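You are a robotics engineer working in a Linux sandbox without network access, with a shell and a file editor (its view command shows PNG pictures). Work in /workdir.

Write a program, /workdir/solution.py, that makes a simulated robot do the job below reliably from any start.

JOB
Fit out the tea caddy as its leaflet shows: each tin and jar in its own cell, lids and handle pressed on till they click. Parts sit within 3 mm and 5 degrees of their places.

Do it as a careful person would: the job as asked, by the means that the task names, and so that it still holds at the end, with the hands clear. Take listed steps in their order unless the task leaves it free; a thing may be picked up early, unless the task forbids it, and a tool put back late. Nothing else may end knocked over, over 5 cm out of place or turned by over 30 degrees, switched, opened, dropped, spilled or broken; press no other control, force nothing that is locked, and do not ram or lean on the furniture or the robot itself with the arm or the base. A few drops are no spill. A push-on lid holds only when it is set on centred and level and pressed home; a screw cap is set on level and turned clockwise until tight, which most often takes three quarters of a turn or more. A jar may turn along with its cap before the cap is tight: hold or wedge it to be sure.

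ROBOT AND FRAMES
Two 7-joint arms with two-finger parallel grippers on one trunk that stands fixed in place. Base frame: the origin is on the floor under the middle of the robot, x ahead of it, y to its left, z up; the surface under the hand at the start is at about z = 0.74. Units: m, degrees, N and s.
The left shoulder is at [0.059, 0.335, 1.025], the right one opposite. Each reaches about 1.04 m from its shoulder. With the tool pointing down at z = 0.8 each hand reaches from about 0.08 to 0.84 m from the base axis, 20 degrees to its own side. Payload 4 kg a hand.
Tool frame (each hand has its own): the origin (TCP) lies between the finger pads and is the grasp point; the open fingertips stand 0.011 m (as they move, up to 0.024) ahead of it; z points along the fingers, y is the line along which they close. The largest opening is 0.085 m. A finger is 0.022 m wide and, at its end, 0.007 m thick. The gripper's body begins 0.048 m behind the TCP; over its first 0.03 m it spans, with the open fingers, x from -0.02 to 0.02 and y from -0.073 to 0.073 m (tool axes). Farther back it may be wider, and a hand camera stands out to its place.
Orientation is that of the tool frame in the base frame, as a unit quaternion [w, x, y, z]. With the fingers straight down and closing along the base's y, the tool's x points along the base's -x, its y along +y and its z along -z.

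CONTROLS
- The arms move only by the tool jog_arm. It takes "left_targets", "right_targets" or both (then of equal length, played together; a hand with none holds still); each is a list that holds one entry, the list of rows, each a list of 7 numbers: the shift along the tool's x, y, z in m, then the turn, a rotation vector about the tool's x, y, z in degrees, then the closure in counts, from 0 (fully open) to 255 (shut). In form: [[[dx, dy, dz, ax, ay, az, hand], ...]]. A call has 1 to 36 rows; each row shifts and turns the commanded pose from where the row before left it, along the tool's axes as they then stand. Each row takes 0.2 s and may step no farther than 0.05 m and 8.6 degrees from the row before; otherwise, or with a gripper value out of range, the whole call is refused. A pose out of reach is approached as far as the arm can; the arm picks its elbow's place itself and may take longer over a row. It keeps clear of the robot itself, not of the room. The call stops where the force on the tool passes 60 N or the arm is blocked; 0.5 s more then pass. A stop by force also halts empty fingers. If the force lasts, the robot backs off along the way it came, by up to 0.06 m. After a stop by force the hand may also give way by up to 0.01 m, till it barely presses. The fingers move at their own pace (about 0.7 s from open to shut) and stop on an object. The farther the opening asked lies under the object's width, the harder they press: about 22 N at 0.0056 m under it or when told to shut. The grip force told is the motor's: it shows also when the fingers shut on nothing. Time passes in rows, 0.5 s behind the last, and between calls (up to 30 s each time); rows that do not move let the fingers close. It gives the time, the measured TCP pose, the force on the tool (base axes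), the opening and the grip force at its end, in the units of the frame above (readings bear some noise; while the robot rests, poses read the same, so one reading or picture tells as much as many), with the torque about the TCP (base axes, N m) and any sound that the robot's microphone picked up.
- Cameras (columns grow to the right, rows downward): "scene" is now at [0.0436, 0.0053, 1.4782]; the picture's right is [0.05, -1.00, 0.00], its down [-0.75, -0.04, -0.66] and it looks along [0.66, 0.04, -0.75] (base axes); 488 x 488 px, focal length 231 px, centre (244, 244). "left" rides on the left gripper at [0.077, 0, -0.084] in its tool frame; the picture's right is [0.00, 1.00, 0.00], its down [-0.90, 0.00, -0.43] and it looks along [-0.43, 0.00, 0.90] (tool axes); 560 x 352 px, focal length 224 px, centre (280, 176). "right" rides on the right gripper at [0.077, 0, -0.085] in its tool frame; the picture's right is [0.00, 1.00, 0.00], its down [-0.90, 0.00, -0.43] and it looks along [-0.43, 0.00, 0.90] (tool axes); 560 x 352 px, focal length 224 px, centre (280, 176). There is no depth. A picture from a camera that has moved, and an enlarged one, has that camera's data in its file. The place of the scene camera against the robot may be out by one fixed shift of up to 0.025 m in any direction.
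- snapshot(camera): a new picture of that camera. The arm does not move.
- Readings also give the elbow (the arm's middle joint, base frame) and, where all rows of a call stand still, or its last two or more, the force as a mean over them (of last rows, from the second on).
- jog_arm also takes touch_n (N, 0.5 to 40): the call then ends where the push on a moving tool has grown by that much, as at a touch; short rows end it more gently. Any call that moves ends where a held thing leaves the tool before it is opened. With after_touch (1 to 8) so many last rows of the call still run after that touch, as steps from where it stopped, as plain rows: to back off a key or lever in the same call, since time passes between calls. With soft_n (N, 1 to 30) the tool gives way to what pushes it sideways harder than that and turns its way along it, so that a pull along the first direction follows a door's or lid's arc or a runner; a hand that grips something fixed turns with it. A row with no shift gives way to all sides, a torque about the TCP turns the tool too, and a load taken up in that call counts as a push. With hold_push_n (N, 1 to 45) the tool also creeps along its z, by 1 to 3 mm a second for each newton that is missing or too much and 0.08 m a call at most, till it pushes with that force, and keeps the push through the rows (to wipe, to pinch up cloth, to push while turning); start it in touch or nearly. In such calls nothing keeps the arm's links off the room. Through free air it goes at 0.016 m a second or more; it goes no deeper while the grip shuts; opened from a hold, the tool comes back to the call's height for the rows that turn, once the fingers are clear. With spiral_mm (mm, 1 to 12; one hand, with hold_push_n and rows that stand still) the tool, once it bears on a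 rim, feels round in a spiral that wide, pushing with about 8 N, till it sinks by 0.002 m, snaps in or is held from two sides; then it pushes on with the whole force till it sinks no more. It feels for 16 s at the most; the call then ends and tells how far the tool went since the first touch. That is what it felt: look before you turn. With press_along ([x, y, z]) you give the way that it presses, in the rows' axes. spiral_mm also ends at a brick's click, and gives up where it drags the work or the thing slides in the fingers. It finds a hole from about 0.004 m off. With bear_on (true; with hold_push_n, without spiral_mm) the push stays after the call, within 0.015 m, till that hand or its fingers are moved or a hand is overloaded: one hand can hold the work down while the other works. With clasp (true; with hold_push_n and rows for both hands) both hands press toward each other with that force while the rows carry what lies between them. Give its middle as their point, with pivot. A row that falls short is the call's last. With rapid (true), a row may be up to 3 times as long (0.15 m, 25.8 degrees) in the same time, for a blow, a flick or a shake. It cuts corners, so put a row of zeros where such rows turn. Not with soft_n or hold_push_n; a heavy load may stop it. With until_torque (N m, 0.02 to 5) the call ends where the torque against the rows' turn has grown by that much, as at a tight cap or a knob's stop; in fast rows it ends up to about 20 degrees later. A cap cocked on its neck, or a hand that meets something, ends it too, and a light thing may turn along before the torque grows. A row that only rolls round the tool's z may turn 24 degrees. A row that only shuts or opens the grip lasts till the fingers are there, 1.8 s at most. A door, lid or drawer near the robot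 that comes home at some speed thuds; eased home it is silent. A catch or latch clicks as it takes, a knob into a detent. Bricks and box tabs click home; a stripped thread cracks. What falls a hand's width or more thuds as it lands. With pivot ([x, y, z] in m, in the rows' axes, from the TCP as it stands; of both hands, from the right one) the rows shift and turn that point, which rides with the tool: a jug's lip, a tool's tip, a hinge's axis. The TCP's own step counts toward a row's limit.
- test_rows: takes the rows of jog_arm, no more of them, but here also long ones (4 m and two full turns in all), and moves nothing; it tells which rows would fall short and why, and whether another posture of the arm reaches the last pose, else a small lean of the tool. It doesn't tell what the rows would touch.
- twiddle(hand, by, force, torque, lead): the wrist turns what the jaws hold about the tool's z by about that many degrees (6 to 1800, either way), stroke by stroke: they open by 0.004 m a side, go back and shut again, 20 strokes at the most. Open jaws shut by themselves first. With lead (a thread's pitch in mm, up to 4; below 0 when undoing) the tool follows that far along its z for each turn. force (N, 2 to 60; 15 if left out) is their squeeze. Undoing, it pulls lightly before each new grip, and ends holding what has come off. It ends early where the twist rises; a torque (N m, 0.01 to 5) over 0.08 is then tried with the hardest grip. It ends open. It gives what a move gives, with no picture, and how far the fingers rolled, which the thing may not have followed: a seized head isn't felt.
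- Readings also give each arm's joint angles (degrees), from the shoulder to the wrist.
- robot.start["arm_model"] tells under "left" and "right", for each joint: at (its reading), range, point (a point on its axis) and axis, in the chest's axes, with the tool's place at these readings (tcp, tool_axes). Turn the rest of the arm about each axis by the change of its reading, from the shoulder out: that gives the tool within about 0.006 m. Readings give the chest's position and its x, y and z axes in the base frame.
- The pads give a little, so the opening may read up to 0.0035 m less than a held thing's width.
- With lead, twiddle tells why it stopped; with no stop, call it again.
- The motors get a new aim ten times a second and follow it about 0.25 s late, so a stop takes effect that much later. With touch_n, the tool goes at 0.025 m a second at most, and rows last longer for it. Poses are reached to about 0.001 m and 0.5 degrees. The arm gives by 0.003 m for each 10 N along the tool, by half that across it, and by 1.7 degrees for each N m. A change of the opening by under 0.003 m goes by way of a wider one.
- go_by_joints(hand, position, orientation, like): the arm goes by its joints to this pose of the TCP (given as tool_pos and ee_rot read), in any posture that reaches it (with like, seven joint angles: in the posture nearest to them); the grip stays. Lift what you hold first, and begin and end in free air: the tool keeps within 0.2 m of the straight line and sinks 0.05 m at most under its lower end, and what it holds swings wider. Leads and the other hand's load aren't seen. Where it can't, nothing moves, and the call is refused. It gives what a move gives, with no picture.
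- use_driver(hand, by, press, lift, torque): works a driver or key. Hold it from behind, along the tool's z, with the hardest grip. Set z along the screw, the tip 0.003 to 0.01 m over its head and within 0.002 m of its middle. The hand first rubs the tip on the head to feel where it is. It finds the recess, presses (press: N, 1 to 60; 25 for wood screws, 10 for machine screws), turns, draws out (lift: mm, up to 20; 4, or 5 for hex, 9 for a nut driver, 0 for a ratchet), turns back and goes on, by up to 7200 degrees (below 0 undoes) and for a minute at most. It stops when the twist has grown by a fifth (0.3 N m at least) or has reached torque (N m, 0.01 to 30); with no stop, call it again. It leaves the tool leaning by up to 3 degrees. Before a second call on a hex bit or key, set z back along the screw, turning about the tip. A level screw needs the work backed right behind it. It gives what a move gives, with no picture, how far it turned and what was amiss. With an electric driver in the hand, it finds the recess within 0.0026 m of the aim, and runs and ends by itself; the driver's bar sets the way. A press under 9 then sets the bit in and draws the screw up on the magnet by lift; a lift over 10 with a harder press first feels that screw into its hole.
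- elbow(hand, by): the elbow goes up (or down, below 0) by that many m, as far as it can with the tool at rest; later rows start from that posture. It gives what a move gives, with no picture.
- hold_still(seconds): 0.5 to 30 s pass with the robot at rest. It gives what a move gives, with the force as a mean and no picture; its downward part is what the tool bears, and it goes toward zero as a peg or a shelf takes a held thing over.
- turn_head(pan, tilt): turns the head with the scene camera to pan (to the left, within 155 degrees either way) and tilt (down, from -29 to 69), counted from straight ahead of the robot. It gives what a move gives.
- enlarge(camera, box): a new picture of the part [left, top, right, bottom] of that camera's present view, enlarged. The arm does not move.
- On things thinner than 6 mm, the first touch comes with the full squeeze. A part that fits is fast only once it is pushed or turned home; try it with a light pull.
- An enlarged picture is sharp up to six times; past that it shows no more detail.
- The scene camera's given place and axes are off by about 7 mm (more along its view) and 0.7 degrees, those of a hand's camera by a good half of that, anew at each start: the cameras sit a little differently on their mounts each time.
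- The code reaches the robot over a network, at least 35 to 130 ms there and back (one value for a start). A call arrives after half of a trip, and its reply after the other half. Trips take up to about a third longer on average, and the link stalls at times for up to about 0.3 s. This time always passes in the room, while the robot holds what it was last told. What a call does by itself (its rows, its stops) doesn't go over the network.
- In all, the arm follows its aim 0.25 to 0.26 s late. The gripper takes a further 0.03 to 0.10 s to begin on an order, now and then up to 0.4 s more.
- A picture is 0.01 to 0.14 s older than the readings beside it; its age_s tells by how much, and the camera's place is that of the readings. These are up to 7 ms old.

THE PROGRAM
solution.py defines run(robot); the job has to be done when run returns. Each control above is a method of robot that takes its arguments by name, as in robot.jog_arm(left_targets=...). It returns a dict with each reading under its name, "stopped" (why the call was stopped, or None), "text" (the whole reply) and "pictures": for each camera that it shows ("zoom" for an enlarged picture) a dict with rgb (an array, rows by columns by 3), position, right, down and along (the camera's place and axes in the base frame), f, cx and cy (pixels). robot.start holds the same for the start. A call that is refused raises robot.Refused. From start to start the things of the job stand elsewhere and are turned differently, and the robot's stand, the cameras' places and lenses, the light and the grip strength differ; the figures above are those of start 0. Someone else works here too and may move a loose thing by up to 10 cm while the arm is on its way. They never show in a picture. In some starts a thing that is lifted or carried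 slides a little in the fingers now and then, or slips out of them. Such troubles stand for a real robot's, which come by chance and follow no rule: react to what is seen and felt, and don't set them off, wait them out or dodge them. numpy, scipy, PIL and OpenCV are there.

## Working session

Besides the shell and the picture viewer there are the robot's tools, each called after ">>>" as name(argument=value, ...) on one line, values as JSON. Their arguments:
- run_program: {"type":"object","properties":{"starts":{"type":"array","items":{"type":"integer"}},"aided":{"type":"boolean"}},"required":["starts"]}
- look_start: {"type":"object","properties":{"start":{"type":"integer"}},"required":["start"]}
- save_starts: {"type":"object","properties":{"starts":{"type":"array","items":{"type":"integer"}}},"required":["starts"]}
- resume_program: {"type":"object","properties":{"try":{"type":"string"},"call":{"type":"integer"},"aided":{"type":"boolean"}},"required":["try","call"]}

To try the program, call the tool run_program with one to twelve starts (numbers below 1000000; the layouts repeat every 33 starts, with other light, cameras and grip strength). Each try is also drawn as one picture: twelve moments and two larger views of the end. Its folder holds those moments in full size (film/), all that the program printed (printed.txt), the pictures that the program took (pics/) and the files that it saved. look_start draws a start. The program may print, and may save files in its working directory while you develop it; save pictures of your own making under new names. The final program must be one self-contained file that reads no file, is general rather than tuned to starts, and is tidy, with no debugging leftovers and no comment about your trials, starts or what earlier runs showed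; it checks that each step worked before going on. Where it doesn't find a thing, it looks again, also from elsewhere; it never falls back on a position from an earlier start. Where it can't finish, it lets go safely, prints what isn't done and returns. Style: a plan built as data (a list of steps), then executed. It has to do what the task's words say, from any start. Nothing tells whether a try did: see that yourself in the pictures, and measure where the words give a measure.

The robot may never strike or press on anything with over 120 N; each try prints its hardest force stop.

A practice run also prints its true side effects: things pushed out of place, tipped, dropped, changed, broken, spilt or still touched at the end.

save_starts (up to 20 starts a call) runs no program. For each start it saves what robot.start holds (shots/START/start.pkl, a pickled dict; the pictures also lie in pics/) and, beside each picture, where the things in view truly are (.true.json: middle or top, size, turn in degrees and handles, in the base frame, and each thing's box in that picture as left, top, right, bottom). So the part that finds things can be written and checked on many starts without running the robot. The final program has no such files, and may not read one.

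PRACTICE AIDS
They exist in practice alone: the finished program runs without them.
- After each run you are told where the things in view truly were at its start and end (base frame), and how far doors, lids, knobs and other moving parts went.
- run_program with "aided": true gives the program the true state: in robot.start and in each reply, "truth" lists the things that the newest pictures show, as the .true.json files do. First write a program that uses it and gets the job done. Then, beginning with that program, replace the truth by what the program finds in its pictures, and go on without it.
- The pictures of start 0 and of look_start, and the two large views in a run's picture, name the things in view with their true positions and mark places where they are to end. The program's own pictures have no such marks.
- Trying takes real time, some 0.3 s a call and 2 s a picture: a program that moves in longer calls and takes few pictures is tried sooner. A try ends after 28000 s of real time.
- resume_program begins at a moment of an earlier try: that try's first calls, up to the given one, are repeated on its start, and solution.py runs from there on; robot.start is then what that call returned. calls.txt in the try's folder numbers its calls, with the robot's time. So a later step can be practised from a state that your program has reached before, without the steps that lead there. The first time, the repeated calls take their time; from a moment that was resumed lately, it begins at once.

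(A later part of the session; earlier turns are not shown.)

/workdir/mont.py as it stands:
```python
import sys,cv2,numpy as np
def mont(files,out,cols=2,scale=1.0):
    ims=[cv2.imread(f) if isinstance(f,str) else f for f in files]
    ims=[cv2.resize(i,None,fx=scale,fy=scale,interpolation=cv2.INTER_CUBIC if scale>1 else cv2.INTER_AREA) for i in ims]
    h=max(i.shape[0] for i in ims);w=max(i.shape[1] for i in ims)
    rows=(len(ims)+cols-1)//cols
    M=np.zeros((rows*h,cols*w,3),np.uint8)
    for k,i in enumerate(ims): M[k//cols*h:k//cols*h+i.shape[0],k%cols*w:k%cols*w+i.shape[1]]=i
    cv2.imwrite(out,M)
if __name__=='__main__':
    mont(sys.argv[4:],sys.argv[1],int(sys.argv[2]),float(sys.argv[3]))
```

```bash
cd /workdir; ls; wc -l src/*.py dev/*.py lib.py; cat src/00_head.py src/10_geometry.py src/20_things.py
```

```text
dev
exp
lib.py
log.txt
mont.py
pics
runs
shots
show.py
solution.py
src
start0
t1.py
t10.py
t11.py
t2.py
t3.py
t4.py
t5.py
t6.py
t7.py
t8.py
t9.py
tab.py
v
    9 src/00_head.py
  169 src/10_geometry.py
  140 src/20_things.py
  292 src/30_vision.py
  195 src/40_robot.py
  227 src/50_world.py
  137 src/60_grasps.py
   30 dev/rec.py
   36 dev/x1.py
   19 dev/x2.py
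   77 lib.py
 1331 total
import itertools
from dataclasses import dataclass, replace
from functools import lru_cache

import cv2
import numpy as np
from numpy.linalg import inv, norm
from scipy.optimize import linear_sum_assignment
from scipy.spatial.transform import Rotation

# ---------------------------------------------------------------- geometry
# Poses are 4 x 4 matrices in the base frame, lengths are in m and angles in degrees.

UP = np.array([0.0, 0.0, 1.0])
FINGERS_DOWN = np.diag([1.0, -1.0, -1.0])


def pose(position=(0, 0, 0), rotation=np.eye(3)):
    matrix = np.eye(4)
    matrix[:3, :3], matrix[:3, 3] = rotation, position
    return matrix


def turn(x=0.0, y=0.0, z=0.0):
    """The rotation matrix of a rotation vector."""
    return cv2.Rodrigues(np.radians([x, y, z]))[0]


def turn_vector(rotation):
    return Rotation.from_matrix(rotation[:3, :3]).as_rotvec(degrees=True)


def upright(position, yaw=0.0):
    return pose(position, turn(z=yaw))


def shifted(frame, shift):
    return pose(frame[:3, 3] + shift, frame[:3, :3])


def apply(frame, points):
    return np.asarray(points, float) @ frame[:3, :3].T + frame[:3, 3]


def unit(vectors):
    return vectors / np.maximum(norm(vectors, axis=-1, keepdims=True), 1e-12)


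def wrap(angle):
    return (angle + 180.0) % 360.0 - 180.0


def bearing(vector):
    return np.degrees(np.arctan2(vector[1], vector[0]))


def swing(start, end):
    """The rotation vector of the shortest turn from one direction to another."""
    axis = np.cross(start, end)
    return unit(axis) * np.degrees(np.arctan2(norm(axis), np.dot(start, end)))


def lean(frame):
    """How far the frame's z axis is from the vertical."""
    return norm(swing(UP, frame[:3, 2]))


def tool_axes(heading, pitch=0.0, roll=0.0):
    """Fingers down with the camera's side toward `heading`; a pitch swings the tips to that side."""
    return turn(z=heading) @ FINGERS_DOWN @ turn(x=roll) @ turn(y=pitch)


def heading_and_swing(frame):
    tilt = swing(-UP, frame[:3, 2])
    return bearing(turn(*tilt).T @ frame[:3, 0]), tilt


def axes_along(direction):
    return turn(*swing(UP, unit(direction))) if unit(direction)[2] > -0.999 else FINGERS_DOWN


def spread(start, end, spacing, least=2):
    return np.linspace(start, end, max(least, int(norm(np.subtract(end, start)) / spacing) + 2))


def circle(count):
    angles = np.arange(count) * 2 * np.pi / count
    return np.stack([np.cos(angles), np.sin(angles), np.zeros(count)], 1)


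def box_edges(low, high):
    corners = [np.where(pick, high, low) for pick in itertools.product((0, 1), repeat=3)]
    return [(a, b) for a, b in itertools.combinations(corners, 2) if np.count_nonzero(a != b) == 1]


def rectangle(half_x, half_y, z):
    corners = [np.array([x * half_x, y * half_y, z]) for x, y in ((1, 1), (-1, 1), (-1, -1), (1, -1))]
    return list(zip(corners, corners[1:] + corners[:1]))


class Solids:
    """A set of boxes and cylinders, for hidden lines and for clearances. Sets are joined by +."""

    def __init__(self, frames=(), halves=(), rounds=(), wire=()):
        self.frames = np.reshape(frames, (-1, 4, 4))
        self.halves = np.reshape(halves, (-1, 3))
        self.rounds = np.array(rounds, bool)
        self.wire = np.reshape(wire, (-1, 3))

    @staticmethod
    def box(corner, opposite):
        low, high = np.minimum(corner, opposite), np.maximum(corner, opposite)
        wire = np.vstack([spread(a, b, 0.008) for a, b in box_edges(low, high)])
        return Solids(pose((low + high) / 2), (high - low) / 2, [False], wire)

    @staticmethod
    def rod(start, end, radius):
        start, end = np.array(start, float), np.array(end, float)
        frame, half = pose((start + end) / 2, axes_along(end - start)), norm(end - start) / 2
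        ring = circle(max(6, int(radius * 700))) * radius
        wire = np.vstack([ring + UP * z for z in spread(-half, half, max(0.008, radius))])
        return Solids(frame, (radius, radius, half), [True], apply(frame, wire))

    def __add__(self, other):
        return join([self, other])

    def moved(self, frame):
        return Solids(frame @ self.frames, self.halves, self.rounds, apply(frame, self.wire))

    def only(self, keep):
        return Solids(self.frames[keep], self.halves[keep], self.rounds[keep])

    def bounds(self):
        extent = np.einsum("nij,nj->ni", np.abs(self.frames[:, :3, :3]), self.halves)
        return self.frames[:, :3, 3] - extent, self.frames[:, :3, 3] + extent

    def local(self, points):
        return (np.asarray(points)[None] - self.frames[:, None, :3, 3]) @ self.frames[:, :3, :3]

    def distances(self, points):
        """The signed distance of each point from each solid."""
        local = self.local(points)
        out = np.abs(local) - self.halves[:, None]
        out[self.rounds, :, 0] = norm(local[self.rounds, :, :2], axis=2) - self.halves[self.rounds, :1]
        out[self.rounds, :, 1] = -1.0
        return norm(np.maximum(out, 0), axis=2) + np.minimum(out.max(2), 0)

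    def gap(self, other, enough):
        """The least distance between the two sets, as far as it is under `enough`."""
        (low, high), (other_low, other_high) = self.bounds(), other.bounds()
        near = np.all((low[:, None] < other_high + enough) & (high[:, None] > other_low - enough), 2)
        least = enough
        for solids, wire in ((self.only(near.any(1)), other.wire), (other.only(near.any(0)), self.wire)):
            if len(solids.frames):
                low, high = solids.bounds()
                close = wire[np.all((wire > low.min(0) - enough) & (wire < high.max(0) + enough), 1)]
                least = min(least, solids.distances(close).min(initial=enough))
        return least

    def hide(self, eye, points, grow=0.0):
        """Which of the points are out of the eye's sight."""
        origin = self.local([eye])
        ray = self.local(points) - origin
        ray[np.abs(ray) < 1e-9] = 1e-9
        halves = np.maximum(self.halves + grow, 1e-5)[:, None]
        middle, span = -origin / ray, halves / np.abs(ray)
        enter, leave = middle - span, middle + span
        square = (ray[..., :2] ** 2).sum(2)
        middle = -(ray * origin)[..., :2].sum(2) / square
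        inside = middle ** 2 - ((origin[..., :2] ** 2).sum(2) - halves[..., 0] ** 2) / square
        span = np.sign(inside) * np.sqrt(np.abs(inside))
        enter[self.rounds, :, 0], leave[self.rounds, :, 0] = (middle - span)[self.rounds], (middle + span)[self.rounds]
        enter, leave = enter.max(2), leave.min(2)
        return ((enter < leave) & (enter < 1) & (leave > 0)).any(0)


def join(sets):
    return Solids(*map(np.concatenate, zip(*(vars(solids).values() for solids in sets))))


# ---------------------------------------------------------------- the things

TABLE = 0.740
TRAY_FLOOR, TRAY_HALF = 0.005, (0.123, 0.146)
CADDY_FLOOR, CADDY_RIM = 0.010, 0.0418
CELL_PITCH, SOCKET_X = 0.059, 0.131
HANDLE_BAR, HANDLE_PIN = 0.135, 0.019


class Kind:
    """A shape, in a frame whose origin is the middle of its foot.

    Its edges are straight lines (start, end), level rings (centre, radius) and the outlines of
    barrels (start, end, radius). Its colour shows in the bands (height, radius).
    """

    def __init__(self, solids, lines=(), rings=(), barrels=(), bands=()):
        self.solids, self.bands = solids, bands
        self.barrels = [(np.array(start), np.array(end), radius) for start, end, radius in barrels]
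        self.height = solids.wire[:, 2].max()
        self.fixed = [self.line(a, b) for a, b in lines]
        for centre, radius in rings:
            spokes = circle(max(12, int(radius * 2000)))
            self.fixed.append(np.hstack([centre + spokes * radius, np.cross(UP, spokes)]))

    @staticmethod
    def line(start, end):
        along = np.subtract(end, start)
        ends = spread(start, end, np.clip(norm(along) / 8, 0.003, 0.007))
        return np.hstack([(ends[1:] + ends[:-1]) / 2, np.tile(unit(along), (len(ends) - 1, 1))])

    def edges(self, eye):
        """Points on the edges as they are for that eye, and the edges' directions there."""
        parts = list(self.fixed)
        for start, end, radius in self.barrels:
            aside = np.cross(unit(end - start), eye - start)
            if norm(aside) > 2 * radius:
                near = radius / norm(aside)
                toward = np.cross(unit(aside), unit(end - start))
                for side in (-1, 1):
                    out = radius * (near * toward + side * np.sqrt(1 - near ** 2) * unit(aside))
                    parts.append(self.line(start + out, end + out))
        return np.hsplit(np.vstack(parts), 2)


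@dataclass(eq=False)
class Thing:
    name: str
    kind: Kind
    frame: np.ndarray

    @property
    def middle(self):
        return apply(self.frame, UP * self.kind.height / 2)

    @property
    def solids(self):
        return self.kind.solids.moved(self.frame)


def turned_kind(sections, rings, plain):
    """A round thing, from its sections (foot, top, radius), its rings (height, radius) and its plain heights."""
    barrels = [(UP * foot, UP * top, radius) for foot, top, radius in sections]
    bands = [(z, radius) for z in plain for foot, top, radius in sections if foot < z < top]
    return Kind(join(Solids.rod(*barrel) for barrel in barrels), (), [(UP * z, r) for z, r in rings], barrels, bands)


def walls(outer, inner, rim):
    ends = [Solids.box((side * inner[0], -outer[1], 0), (side * outer[0], outer[1], rim)) for side in (-1, 1)]
    return join(ends + [Solids.box((-outer[0], side * inner[1], 0), (outer[0], side * outer[1], rim)) for side in (-1, 1)])


def caddy_kind():
    outer, inner, slot = (0.124, 0.06525), (0.1155, 0.0565), (0.0031, 0.0042)
    lines = rectangle(*outer, CADDY_RIM) + rectangle(*outer, 0.0025) + rectangle(*inner, CADDY_RIM)
    lines += [(a * [1, 1, 0], a) for a, _ in rectangle(*outer, CADDY_RIM)]
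    for x, side, y in itertools.product((-CELL_PITCH, 0, CELL_PITCH), (-1, 1), (-1, 1)):
        lines.append([(x + side * slot[0], y * (inner[1] + depth), CADDY_RIM) for depth in (0, slot[1])])
    sockets = [((x, 0, 0.014), (x, 0, CADDY_RIM), 0.008) for x in (-SOCKET_X, SOCKET_X)]
    rings = [(top, radius) for _, top, _ in sockets for radius in (0.008, 0.0042)]
    return Kind(walls(outer, inner, CADDY_RIM) + join(Solids.rod(*s) for s in sockets), lines, rings)


def divider_kind(length, notches, open_side):
    low, high = np.array([-length / 2, -0.0024, 0.0002]), np.array([length / 2, 0.0024, 0.0398])
    lines = box_edges(low, high)
    for x, side, y in itertools.product(notches, (-0.003, 0.003), (low[1], high[1])):
        lines.append([(x + side, y, z) for z in (0.02, open_side)])
    return Kind(Solids.box(low, high), lines)


def handle_kind():
    bend = 0.025
    arc = [(SOCKET_X - bend + bend * np.sin(a), 0, HANDLE_BAR - bend + bend * np.cos(a))
           for a in np.linspace(0, np.pi / 2, 5)]
    way = [(0.05, 0, HANDLE_BAR), *arc, (SOCKET_X, 0, HANDLE_PIN + 0.004), (SOCKET_X, 0, HANDLE_PIN), (SOCKET_X, 0, 0)]
    radii = [0.004] * 6 + [0.0067, 0.0038]
    barrels = [((-0.042, 0, HANDLE_BAR), (0.042, 0, HANDLE_BAR), 0.0102)]
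    for side in (-1, 1):
        points = np.multiply(way, (side, 1, 1))
        barrels += [*zip(points, points[1:], radii), ((side * 0.042, 0, HANDLE_BAR), points[0], 0.009)]
    rings = [((x, 0, HANDLE_PIN + 0.002), 0.0067) for x in (-SOCKET_X, SOCKET_X)]
    return Kind(join(Solids.rod(*barrel) for barrel in barrels), rings=rings, barrels=barrels)


def tray_kind():
    return Kind(walls(TRAY_HALF, np.subtract(TRAY_HALF, 0.007), 0.011), rectangle(*TRAY_HALF, 0.011))


def leaflet_kind():
    """A board that leans back on its stand, with its printed plan; the origin lies under its upper edge."""
    face = pose((-0.0715, 0, 0.133), turn(y=-61.7))
    lines = rectangle(0.1505, 0.21, 0) + [np.add(side, (-0.1052, -0.1, 0)) for side in rectangle(0.0348, 0.0654, 0)]
    board = Solids.box((-0.15, -0.21, 0), (0.15, 0.21, -0.004)).moved(face)
    return Kind(board + Solids.box((-0.14, -0.21, 0), (0.07, 0.21, 0.002)), [apply(face, line) for line in lines])


CADDY, HANDLE, TRAY, LEAFLET = caddy_kind(), handle_kind(), tray_kind(), leaflet_kind()
SHORT_DIVIDER = divider_kind(0.120, [0], 0.04)
LONG_DIVIDER = divider_kind(0.238, [-CELL_PITCH, 0, CELL_PITCH], 0)
TIN = turned_kind([(0, 0.0713, 0.0243), (0.0713, 0.083, 0.0226)], [(0.0015, 0.0243), (0.0723, 0.0226), (0.083, 0.0207)],
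                  (0.01, 0.016, 0.022, 0.028, 0.034, 0.047, 0.053, 0.059))
JAR = turned_kind([(0, 0.054, 0.0243), (0.054, 0.0715, 0.0211)],
                  [(0.0014, 0.0243), (0.0572, 0.0211), (0.0713, 0.0208), (0.0718, 0.0136)],
                  (0.01, 0.015, 0.02, 0.058, 0.062, 0.066))
LID = turned_kind([(0, 0.0152, 0.0251)], [(0, 0.0251), (0.0152, 0.0246)], (0.005, 0.008, 0.011, 0.014))

# The rack holds the handle and, in slots before it, the dividers. It is given in the standing handle's frame.
RACK = (Solids.box((-0.128, 0.027, 0), (0.128, 0.055, 0.018)) + Solids.box((-0.082, 0.075, 0), (0.082, 0.195, 0.018))
        + join(Solids.rod((x, 0, 0), (x, 0, 0.02), 0.01) for x in (-SOCKET_X, SOCKET_X)))
RACK_PLACES = [("long divider", LONG_DIVIDER, upright((0, 0.041, 0.001)))] + [
    ("short divider", SHORT_DIVIDER, upright((x, 0.135, 0.001), 90)) for x in (-0.06, 0, 0.06)]

# The colours of the round things, as shares of the trays' white.
COLOURS = {"black tea": (TIN, (0.59, 0.2, 0.15)), "green tea": (TIN, (0.23, 0.36, 0.2)),
           "mint tea": (TIN, (0.22, 0.49, 0.51)), "lemon tea": (TIN, (0.69, 0.54, 0.14)),
           "coffee": (JAR, (0.32, 0.24, 0.18)), "cocoa": (JAR, (0.37, 0.25, 0.43)),
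           "sugar": (JAR, (0.79, 0.78, 0.8)), "honey": (JAR, (0.76, 0.47, 0.18)), "lid": (LID, (0.54, 0.37, 0.12))}
```

```bash
cd /workdir; cat src/30_vision.py
```

```text
# ---------------------------------------------------------------- seeing
# Things are found by sweeping their outline over a picture and measured by fitting their edges to it.

DIRECTIONS = 8          # edge directions told apart in a sweep
WEAK_EDGE = 0.035       # relative change of colour per pixel that just counts as an edge
FINE = (0.003, 0.002, 0.001, 0.0007)                # how far edges are looked for, round by round
COARSE = (0.006, 0.004) + FINE
STANDING = (0.01, 0.01, 1e-5, 1e-3, 1e-3, 3)        # doubts about a thing that stands on a known level
UNSURE = (0.01, 0.01, 0.005, 1, 1, 3)
KNOWN = (1e-5,) * 6


def shot_frame(shot):
    axes = np.stack([shot["right"], shot["down"], shot["along"]], 1)
    return pose(shot["position"], Rotation.from_matrix(axes).as_matrix())


class Camera:
    """A camera on its carrier. Its true frame is the given one @ correction; `doubt` bounds that."""

    def __init__(self, name, shot, carrier, doubt):
        self.name, self.doubt, self.correction, self.white = name, doubt, pose(), np.full(3, 160.0)
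        self.mount, self.focal = inv(carrier) @ shot_frame(shot), shot["f"]
        self.size = np.array(np.shape(shot["rgb"])[1::-1])

    def box_round(self, points, margin):
        """The part of the view that holds the points, given in the carrier's frame; None for all of it."""
        local = apply(inv(self.mount @ self.correction), points).reshape(-1, 3)
        scale = self.focal / np.maximum(local[:, 2:], 0.02)
        low, high = (np.clip(pick((local[:, :2] + side * margin) * scale, 0) + self.size / 2, 0, self.size)
                     for pick, side in ((np.min, -1), (np.max, 1)))
        half = self.size / 2 * max(*(high - low) / self.size, 1 / 6)
        centre = np.clip((low + high) / 2, half, self.size - half)
        return np.rint([*centre - half, *centre + half]).astype(int).tolist() if half[0] < 0.45 * self.size[0] else None


class Picture:
    def __init__(self, shot, camera, arms):
        self.rgb = np.asarray(shot["rgb"], np.float32)
        self.given, self.camera = shot_frame(shot), camera
        self.arms = arms.only(arms.distances([shot["position"]])[:, 0] > 0.015)
        self.focal, self.centre = shot["f"], np.array([shot["cx"], shot["cy"]]) - 0.5
        self.size = np.array(self.rgb.shape[1::-1])
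        self.smooth = cv2.GaussianBlur(self.rgb, (0, 0), 0.7)
        self.maps = {}

    @property
    def frame(self):
        return self.given @ self.camera.correction

    @property
    def eye(self):
        return self.frame[:3, 3]

    def project(self, points):
        local = apply(inv(self.frame), points)
        return local[..., :2] / np.maximum(local[..., 2:], 1e-3) * self.focal + self.centre

    def pixels_per_m(self, points):
        return self.focal / np.maximum(apply(inv(self.frame), points)[..., 2], 0.02)

    def inside(self, pixels, border=3):
        return np.all((pixels >= border) & (pixels < self.size - 1 - border), -1)

    def shows(self, points, others=Solids(), own=Solids()):
        """Which of the points, which lie on `own`, are in sight and clear of the outline of all else."""
        seen = self.inside(self.project(points))
        for solids, grow in ((own, -0.0002), (self.arms + others, 0.0015)):
            seen[seen] = ~solids.hide(self.eye, points[seen], grow)
        return seen

    def colours(self, pixels):
        at = np.float32(pixels).reshape(len(pixels), -1, 2)
        found = cv2.remap(self.smooth, at, None, cv2.INTER_LINEAR, borderMode=cv2.BORDER_REPLICATE)
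        return found.reshape(*pixels.shape[:-1], 3)

    def edge_maps(self, slack):
        """For each direction, from 0 to 1, how clear an edge lies within `slack` pixels."""
        if slack not in self.maps:
            level = cv2.GaussianBlur(self.rgb.mean(2), (0, 0), 2) + 30
            across, down = (cv2.Sobel(self.smooth, cv2.CV_32F, *order, scale=0.25) for order in ((1, 0), (0, 1)))
            xx, yy, xy = ((a * b).mean(2) for a, b in ((across, across), (down, down), (across, down)))
            clear = np.clip(np.sqrt(xx + yy) / level / WEAK_EDGE - 0.5, 0, 2) / 2
            normal = np.arctan2(2 * xy, xx - yy) / 2
            disc = cv2.getStructuringElement(cv2.MORPH_ELLIPSE, (2 * slack + 1,) * 2)
            maps = [clear * np.cos(normal - k * np.pi / DIRECTIONS) ** 12 for k in range(DIRECTIONS)]
            self.maps[slack] = np.stack([cv2.GaussianBlur(cv2.dilate(np.float32(m), disc), (0, 0), 0.3 + slack / 2)
                                         for m in maps])
        return self.maps[slack]

    def nearest_edges(self, pixels, normals, reach):
        """How far along its normal each pixel lies from the likeliest edge within reach, or nan."""
        steps = np.arange(-np.ceil(reach) - 2, np.ceil(reach) + 2.1, 0.5)
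        line = pixels[:, None] + steps[:, None] * normals[:, None]
        beside = normals[:, None, ::-1] * [1.2, -1.2]
        profile = sum(self.colours(line + k * beside) for k in (-1, 0, 1)) / 3
        change = norm(profile[:, 4:] - profile[:, :-4], axis=2) / np.sqrt(3)
        clear = (change / ((profile[:, 4:] + profile[:, :-4]).mean(2) / 2 + 30))[:, 1:-1]
        before, here, after, steps = change[:, :-2], change[:, 1:-1], change[:, 2:], steps[3:-3]
        peaks = (here >= before) & (here > after) & (clear > WEAK_EDGE)
        worth = peaks * np.sqrt(np.minimum(clear, 0.3)) * np.exp(-1.5 * (steps / reach) ** 2)
        best = np.arange(len(pixels)), worth.argmax(1)
        fraction = (after - before)[best] / np.maximum(2 * here - before - after, 1e-6)[best] / 4
        return np.where(worth[best] > 0, steps[best[1]] + fraction, np.nan)


def matched_edges(thing, picture, reach, others):
    """The thing's edge points in sight, their normals in the picture and the pixels they are seen at."""
    frame = thing.frame
    points, tangents = thing.kind.edges(apply(inv(frame), picture.eye))
    seen = picture.shows(apply(frame, points), others, thing.solids)
    points, tangents = points[seen], tangents[seen]
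    if not len(points):
        return points, np.zeros((0, 2)), np.zeros((0, 2)), np.zeros(0)
    pixels = picture.project(apply(frame, points))
    normals = unit(picture.project(apply(frame, points + 1e-4 * tangents)) - pixels)[:, ::-1] * [1, -1]
    scale = np.median(picture.pixels_per_m(apply(frame, points)))
    offsets = picture.nearest_edges(pixels, normals, max(1.5, reach * scale))
    return points, normals, pixels + offsets[:, None] * normals, offsets


def support(thing, pictures, others=Solids()):
    """The share of the thing's edge points in sight that lie on an edge in the pictures."""
    hits = []
    for picture in pictures:
        offsets = matched_edges(thing, picture, 0.001, others)[3]
        hits.extend(np.abs(offsets) < 0.7 + 0.0003 * picture.pixels_per_m(thing.middle))
    return np.sum(hits) / max(len(hits), 40)


def fit(things, pictures, doubt, reaches=FINE, others=Solids(), axes=np.eye(3), cameras=(), guides=None):
    """Moves the things, and corrects the cameras, till the edges match.

    `doubt` tells how far a thing may be off along (m) and about (degrees) the given axes.
    `guides` tells for the first round where each picture, taken by itself, shows the thing.
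    """
    owners = list(things) + list(cameras)
    doubts = np.array([doubt] * len(things) + [camera.doubt for camera in cameras], float)
    doubts[:, 3:] = np.radians(doubts[:, 3:])
    stiffness, total = 1 / doubts.ravel() ** 2, np.zeros(doubts.size)
    for reach in reaches:
        pairings = []
        for (index, thing), picture in itertools.product(enumerate(things), pictures):
            rest = others + join(other.solids for other in things if other is not thing)
            if not guides or picture in guides:
                subject = (guides[picture], picture, 0.001) if guides else (thing, picture, reach)
                points, normals, pixels, offsets = matched_edges(*subject, rest)
                found = np.isfinite(offsets)
                pairings.append((index, picture, points[found], normals[found], pixels[found]))
        guides = None
        for _ in range(4):
            matrix, vector = np.diag(stiffness), -stiffness * total
            for index, picture, points, normals, pixels in pairings:
                thing, view = things[index], picture.frame
                points = apply(thing.frame, points)
                local = apply(inv(view), points)
                scale = picture.focal / local[:, 2]
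                miss = ((pixels - picture.project(points)) * normals).sum(1)
                slope = np.column_stack([normals, -(normals * local[:, :2]).sum(1) / local[:, 2]]) * scale[:, None]
                push = slope @ view[:3, :3].T
                rows = np.zeros((len(points), len(owners), 6))
                rows[:, index] = np.hstack([push @ axes, np.cross(points - thing.middle, push) @ axes])
                for number, camera in enumerate(cameras, len(things)):
                    if camera is picture.camera:
                        rows[:, number] = -np.hstack([slope, np.cross(local, slope)])
                rows = rows.reshape(len(points), doubts.size)
                noise = 0.6 + 0.0002 * scale
                weight = 1 / noise ** 2 / (1 + (miss / np.maximum(0.4, reach * scale / 3)) ** 2) ** 2
                matrix += rows.T @ (rows * weight[:, None])
                vector += rows.T @ (weight * miss)
            change = np.linalg.solve(matrix, vector)
            total += change
            for owner, step in zip(owners, change.reshape(-1, 6)):
                if isinstance(owner, Camera):
                    owner.correction = owner.correction @ pose(step[:3], turn(*np.degrees(step[3:])))
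                else:
                    about = pose(owner.middle, axes)
                    owner.frame = about @ pose(step[:3], turn(*np.degrees(step[3:]))) @ inv(about) @ owner.frame


def sweep(sights, shifts, spacing):
    """How well edges, given as (picture, points, directions), match at each of the shifts, from 0 to 1."""
    total, count = np.zeros((2, len(shifts)))
    for picture, points, tangents in sights:
        back = inv(picture.frame)
        inside = picture.inside(picture.project(points.mean(0) + shifts), -60)
        if not inside.any():
            continue
        scale = np.median(picture.pixels_per_m(points.mean(0) + shifts[inside]))
        maps = picture.edge_maps(int(np.clip(round(0.4 * spacing * scale), 0, 8)))
        moves = np.float32(shifts[inside] @ back[:3, :3].T).T[:, None]
        place, along = (np.float32(local).T[:, :, None] for local in (apply(back, points), tangents @ back[:3, :3].T))
        depth = np.maximum(moves[2] + place[2], 1e-3)
        x, y = (moves[0] + place[0]) / depth, (moves[1] + place[1]) / depth
        normal = np.arctan2(along[0] - x * along[2], y * along[2] - along[1])
        column, row = (np.rint(v * picture.focal + c).astype(int) for v, c in zip((x, y), picture.centre.tolist()))
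        seen = (column >= 0) & (column < picture.size[0]) & (row >= 0) & (row < picture.size[1])
        direction = np.rint(normal * (DIRECTIONS / np.pi)).astype(int) % DIRECTIONS
        total[inside] += (maps[direction, row * seen, column * seen] * seen).sum(0)
        count[inside] += seen.sum(0)
    return total / np.maximum(count, 0.8 * max((len(points) for _, points, _ in sights), default=1))


def sights_of(thing, pictures, others=None):
    """The thing's edges in each picture. Without `others`, only the thing itself hides any."""
    sights = []
    for picture in pictures:
        eye = apply(inv(thing.frame), picture.eye)
        points, tangents = thing.kind.edges(eye)
        seen = np.flatnonzero(~thing.kind.solids.hide(eye, points, -0.0002))
        if others is not None:
            seen = seen[picture.shows(apply(thing.frame, points[seen]), others)]
        seen = seen[::len(seen) // 120 + 1]
        if len(seen) > 5:
            sights.append((picture, apply(thing.frame, points[seen]), tangents[seen] @ thing.frame[:3, :3].T))
    return sights


def grid(low, high, spacing):
    steps = [np.arange(a, b + 1e-9, spacing) for a, b in zip(low, high)]
    return np.stack(np.meshgrid(*steps, indexing="ij"), -1).reshape(-1, len(steps))


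def matches(kind, pictures, low, high, floor, yaws, spacing):
    """The frames, between two corners and upright on the floor, where the kind's edges match; the best first."""
    block = grid((-15.5, -15.5, 0), (15.5, 15.5, 0), 1) * spacing
    first, last = np.add(low[:2], 15 * spacing), np.add(high[:2], 16 * spacing)
    places, scores = [], []
    for centre in grid((*first, floor), (*last, floor), 32 * spacing):
        near = [picture for picture in pictures if picture.inside(picture.project(centre + block[::11])).any()]
        places.append(centre + block)
        scores.append([sweep(sights_of(Thing("", kind, upright(centre, yaw)), near), block, spacing) for yaw in yaws])
    places, scores = np.vstack(places), np.hstack(scores)
    yaw_at, score = np.asarray(yaws)[scores.argmax(0)], scores.max(0)
    places, yaw_at, score = (values[score > 0.25] for values in (places, yaw_at, score))
    while score.any():
        best = score.argmax()
        yield upright(places[best], yaw_at[best])
        score[norm(places - places[best], axis=1) < 0.015] = 0


def nudge(thing, pictures, moves, spacing, others=Solids()):
    """Gives the thing that one of the moves, each a shift after a turn about its middle, that matches best."""
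    shifts, turns = moves
    start, middle, best = thing.frame, thing.middle, -1.0
    sights = sights_of(thing, pictures, others)
    for rotation in turns:
        turned = [(picture, (points - middle) @ rotation.T + middle, tangents @ rotation.T) for picture, points, tangents in sights]
        score = sweep(turned, shifts, spacing) - 0.5 * norm(shifts, axis=1) - 0.001 * norm(turn_vector(rotation))
        if score.max() > best:
            best = score.max()
            thing.frame = pose(middle + shifts[score.argmax()], rotation) @ pose(-middle) @ start


def slides(reach, spacing, yaws=(0,)):
    """Moves on the level, for a nudge."""
    return grid((-reach, -reach, 0), (reach, reach, 0), spacing), [turn(z=yaw) for yaw in yaws]


def calibrate(camera, thing, pictures, doubt):
    """Corrects the camera so that all its pictures agree on the thing. Gives their support."""
    guides = {}
    for picture in pictures:
        guess = replace(thing)
        nudge(guess, [picture], slides(0.045, 0.005, range(-6, 7, 2)), 0.005)
        fit([guess], [picture], UNSURE, COARSE)
        if support(guess, [picture]) > 0.7:
            guides[picture] = guess
    fit([thing], pictures, doubt, (0.1,) + FINE, cameras=[camera], guides=guides)
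    return support(thing, pictures)


def side_colours(thing, pictures, others):
    """The colours, as shares of white, on those sides of a round thing that face the cameras."""
    found = [np.zeros((0, 3))]
    for picture in pictures:
        eye = apply(inv(thing.frame), picture.eye)
        spokes = np.array([turn(z=bearing(eye) + angle)[:, 0] for angle in range(-50, 51, 10)])
        points = apply(thing.frame, np.vstack([UP * z + spokes * radius for z, radius in thing.kind.bands]))
        points = points[picture.shows(points, others, thing.solids)]
        if len(points) and unit(eye)[2] < 0.9:
            found.append(picture.colours(picture.project(points)) / picture.camera.white)
    return np.vstack(found)


def colour_miss(seen, colour):
    """How far the bulk of the colours seen is from that one. Brightness counts less than hue."""
    if len(seen) < 8:
        return 0.1
    brighter = np.log((norm(seen, axis=1) + 0.02) / (norm(colour) + 0.02))
    return np.percentile(np.hypot(norm(unit(seen + 0.02) - unit(np.add(colour, 0.02)), axis=1), 0.12 * brighter), 35)
```

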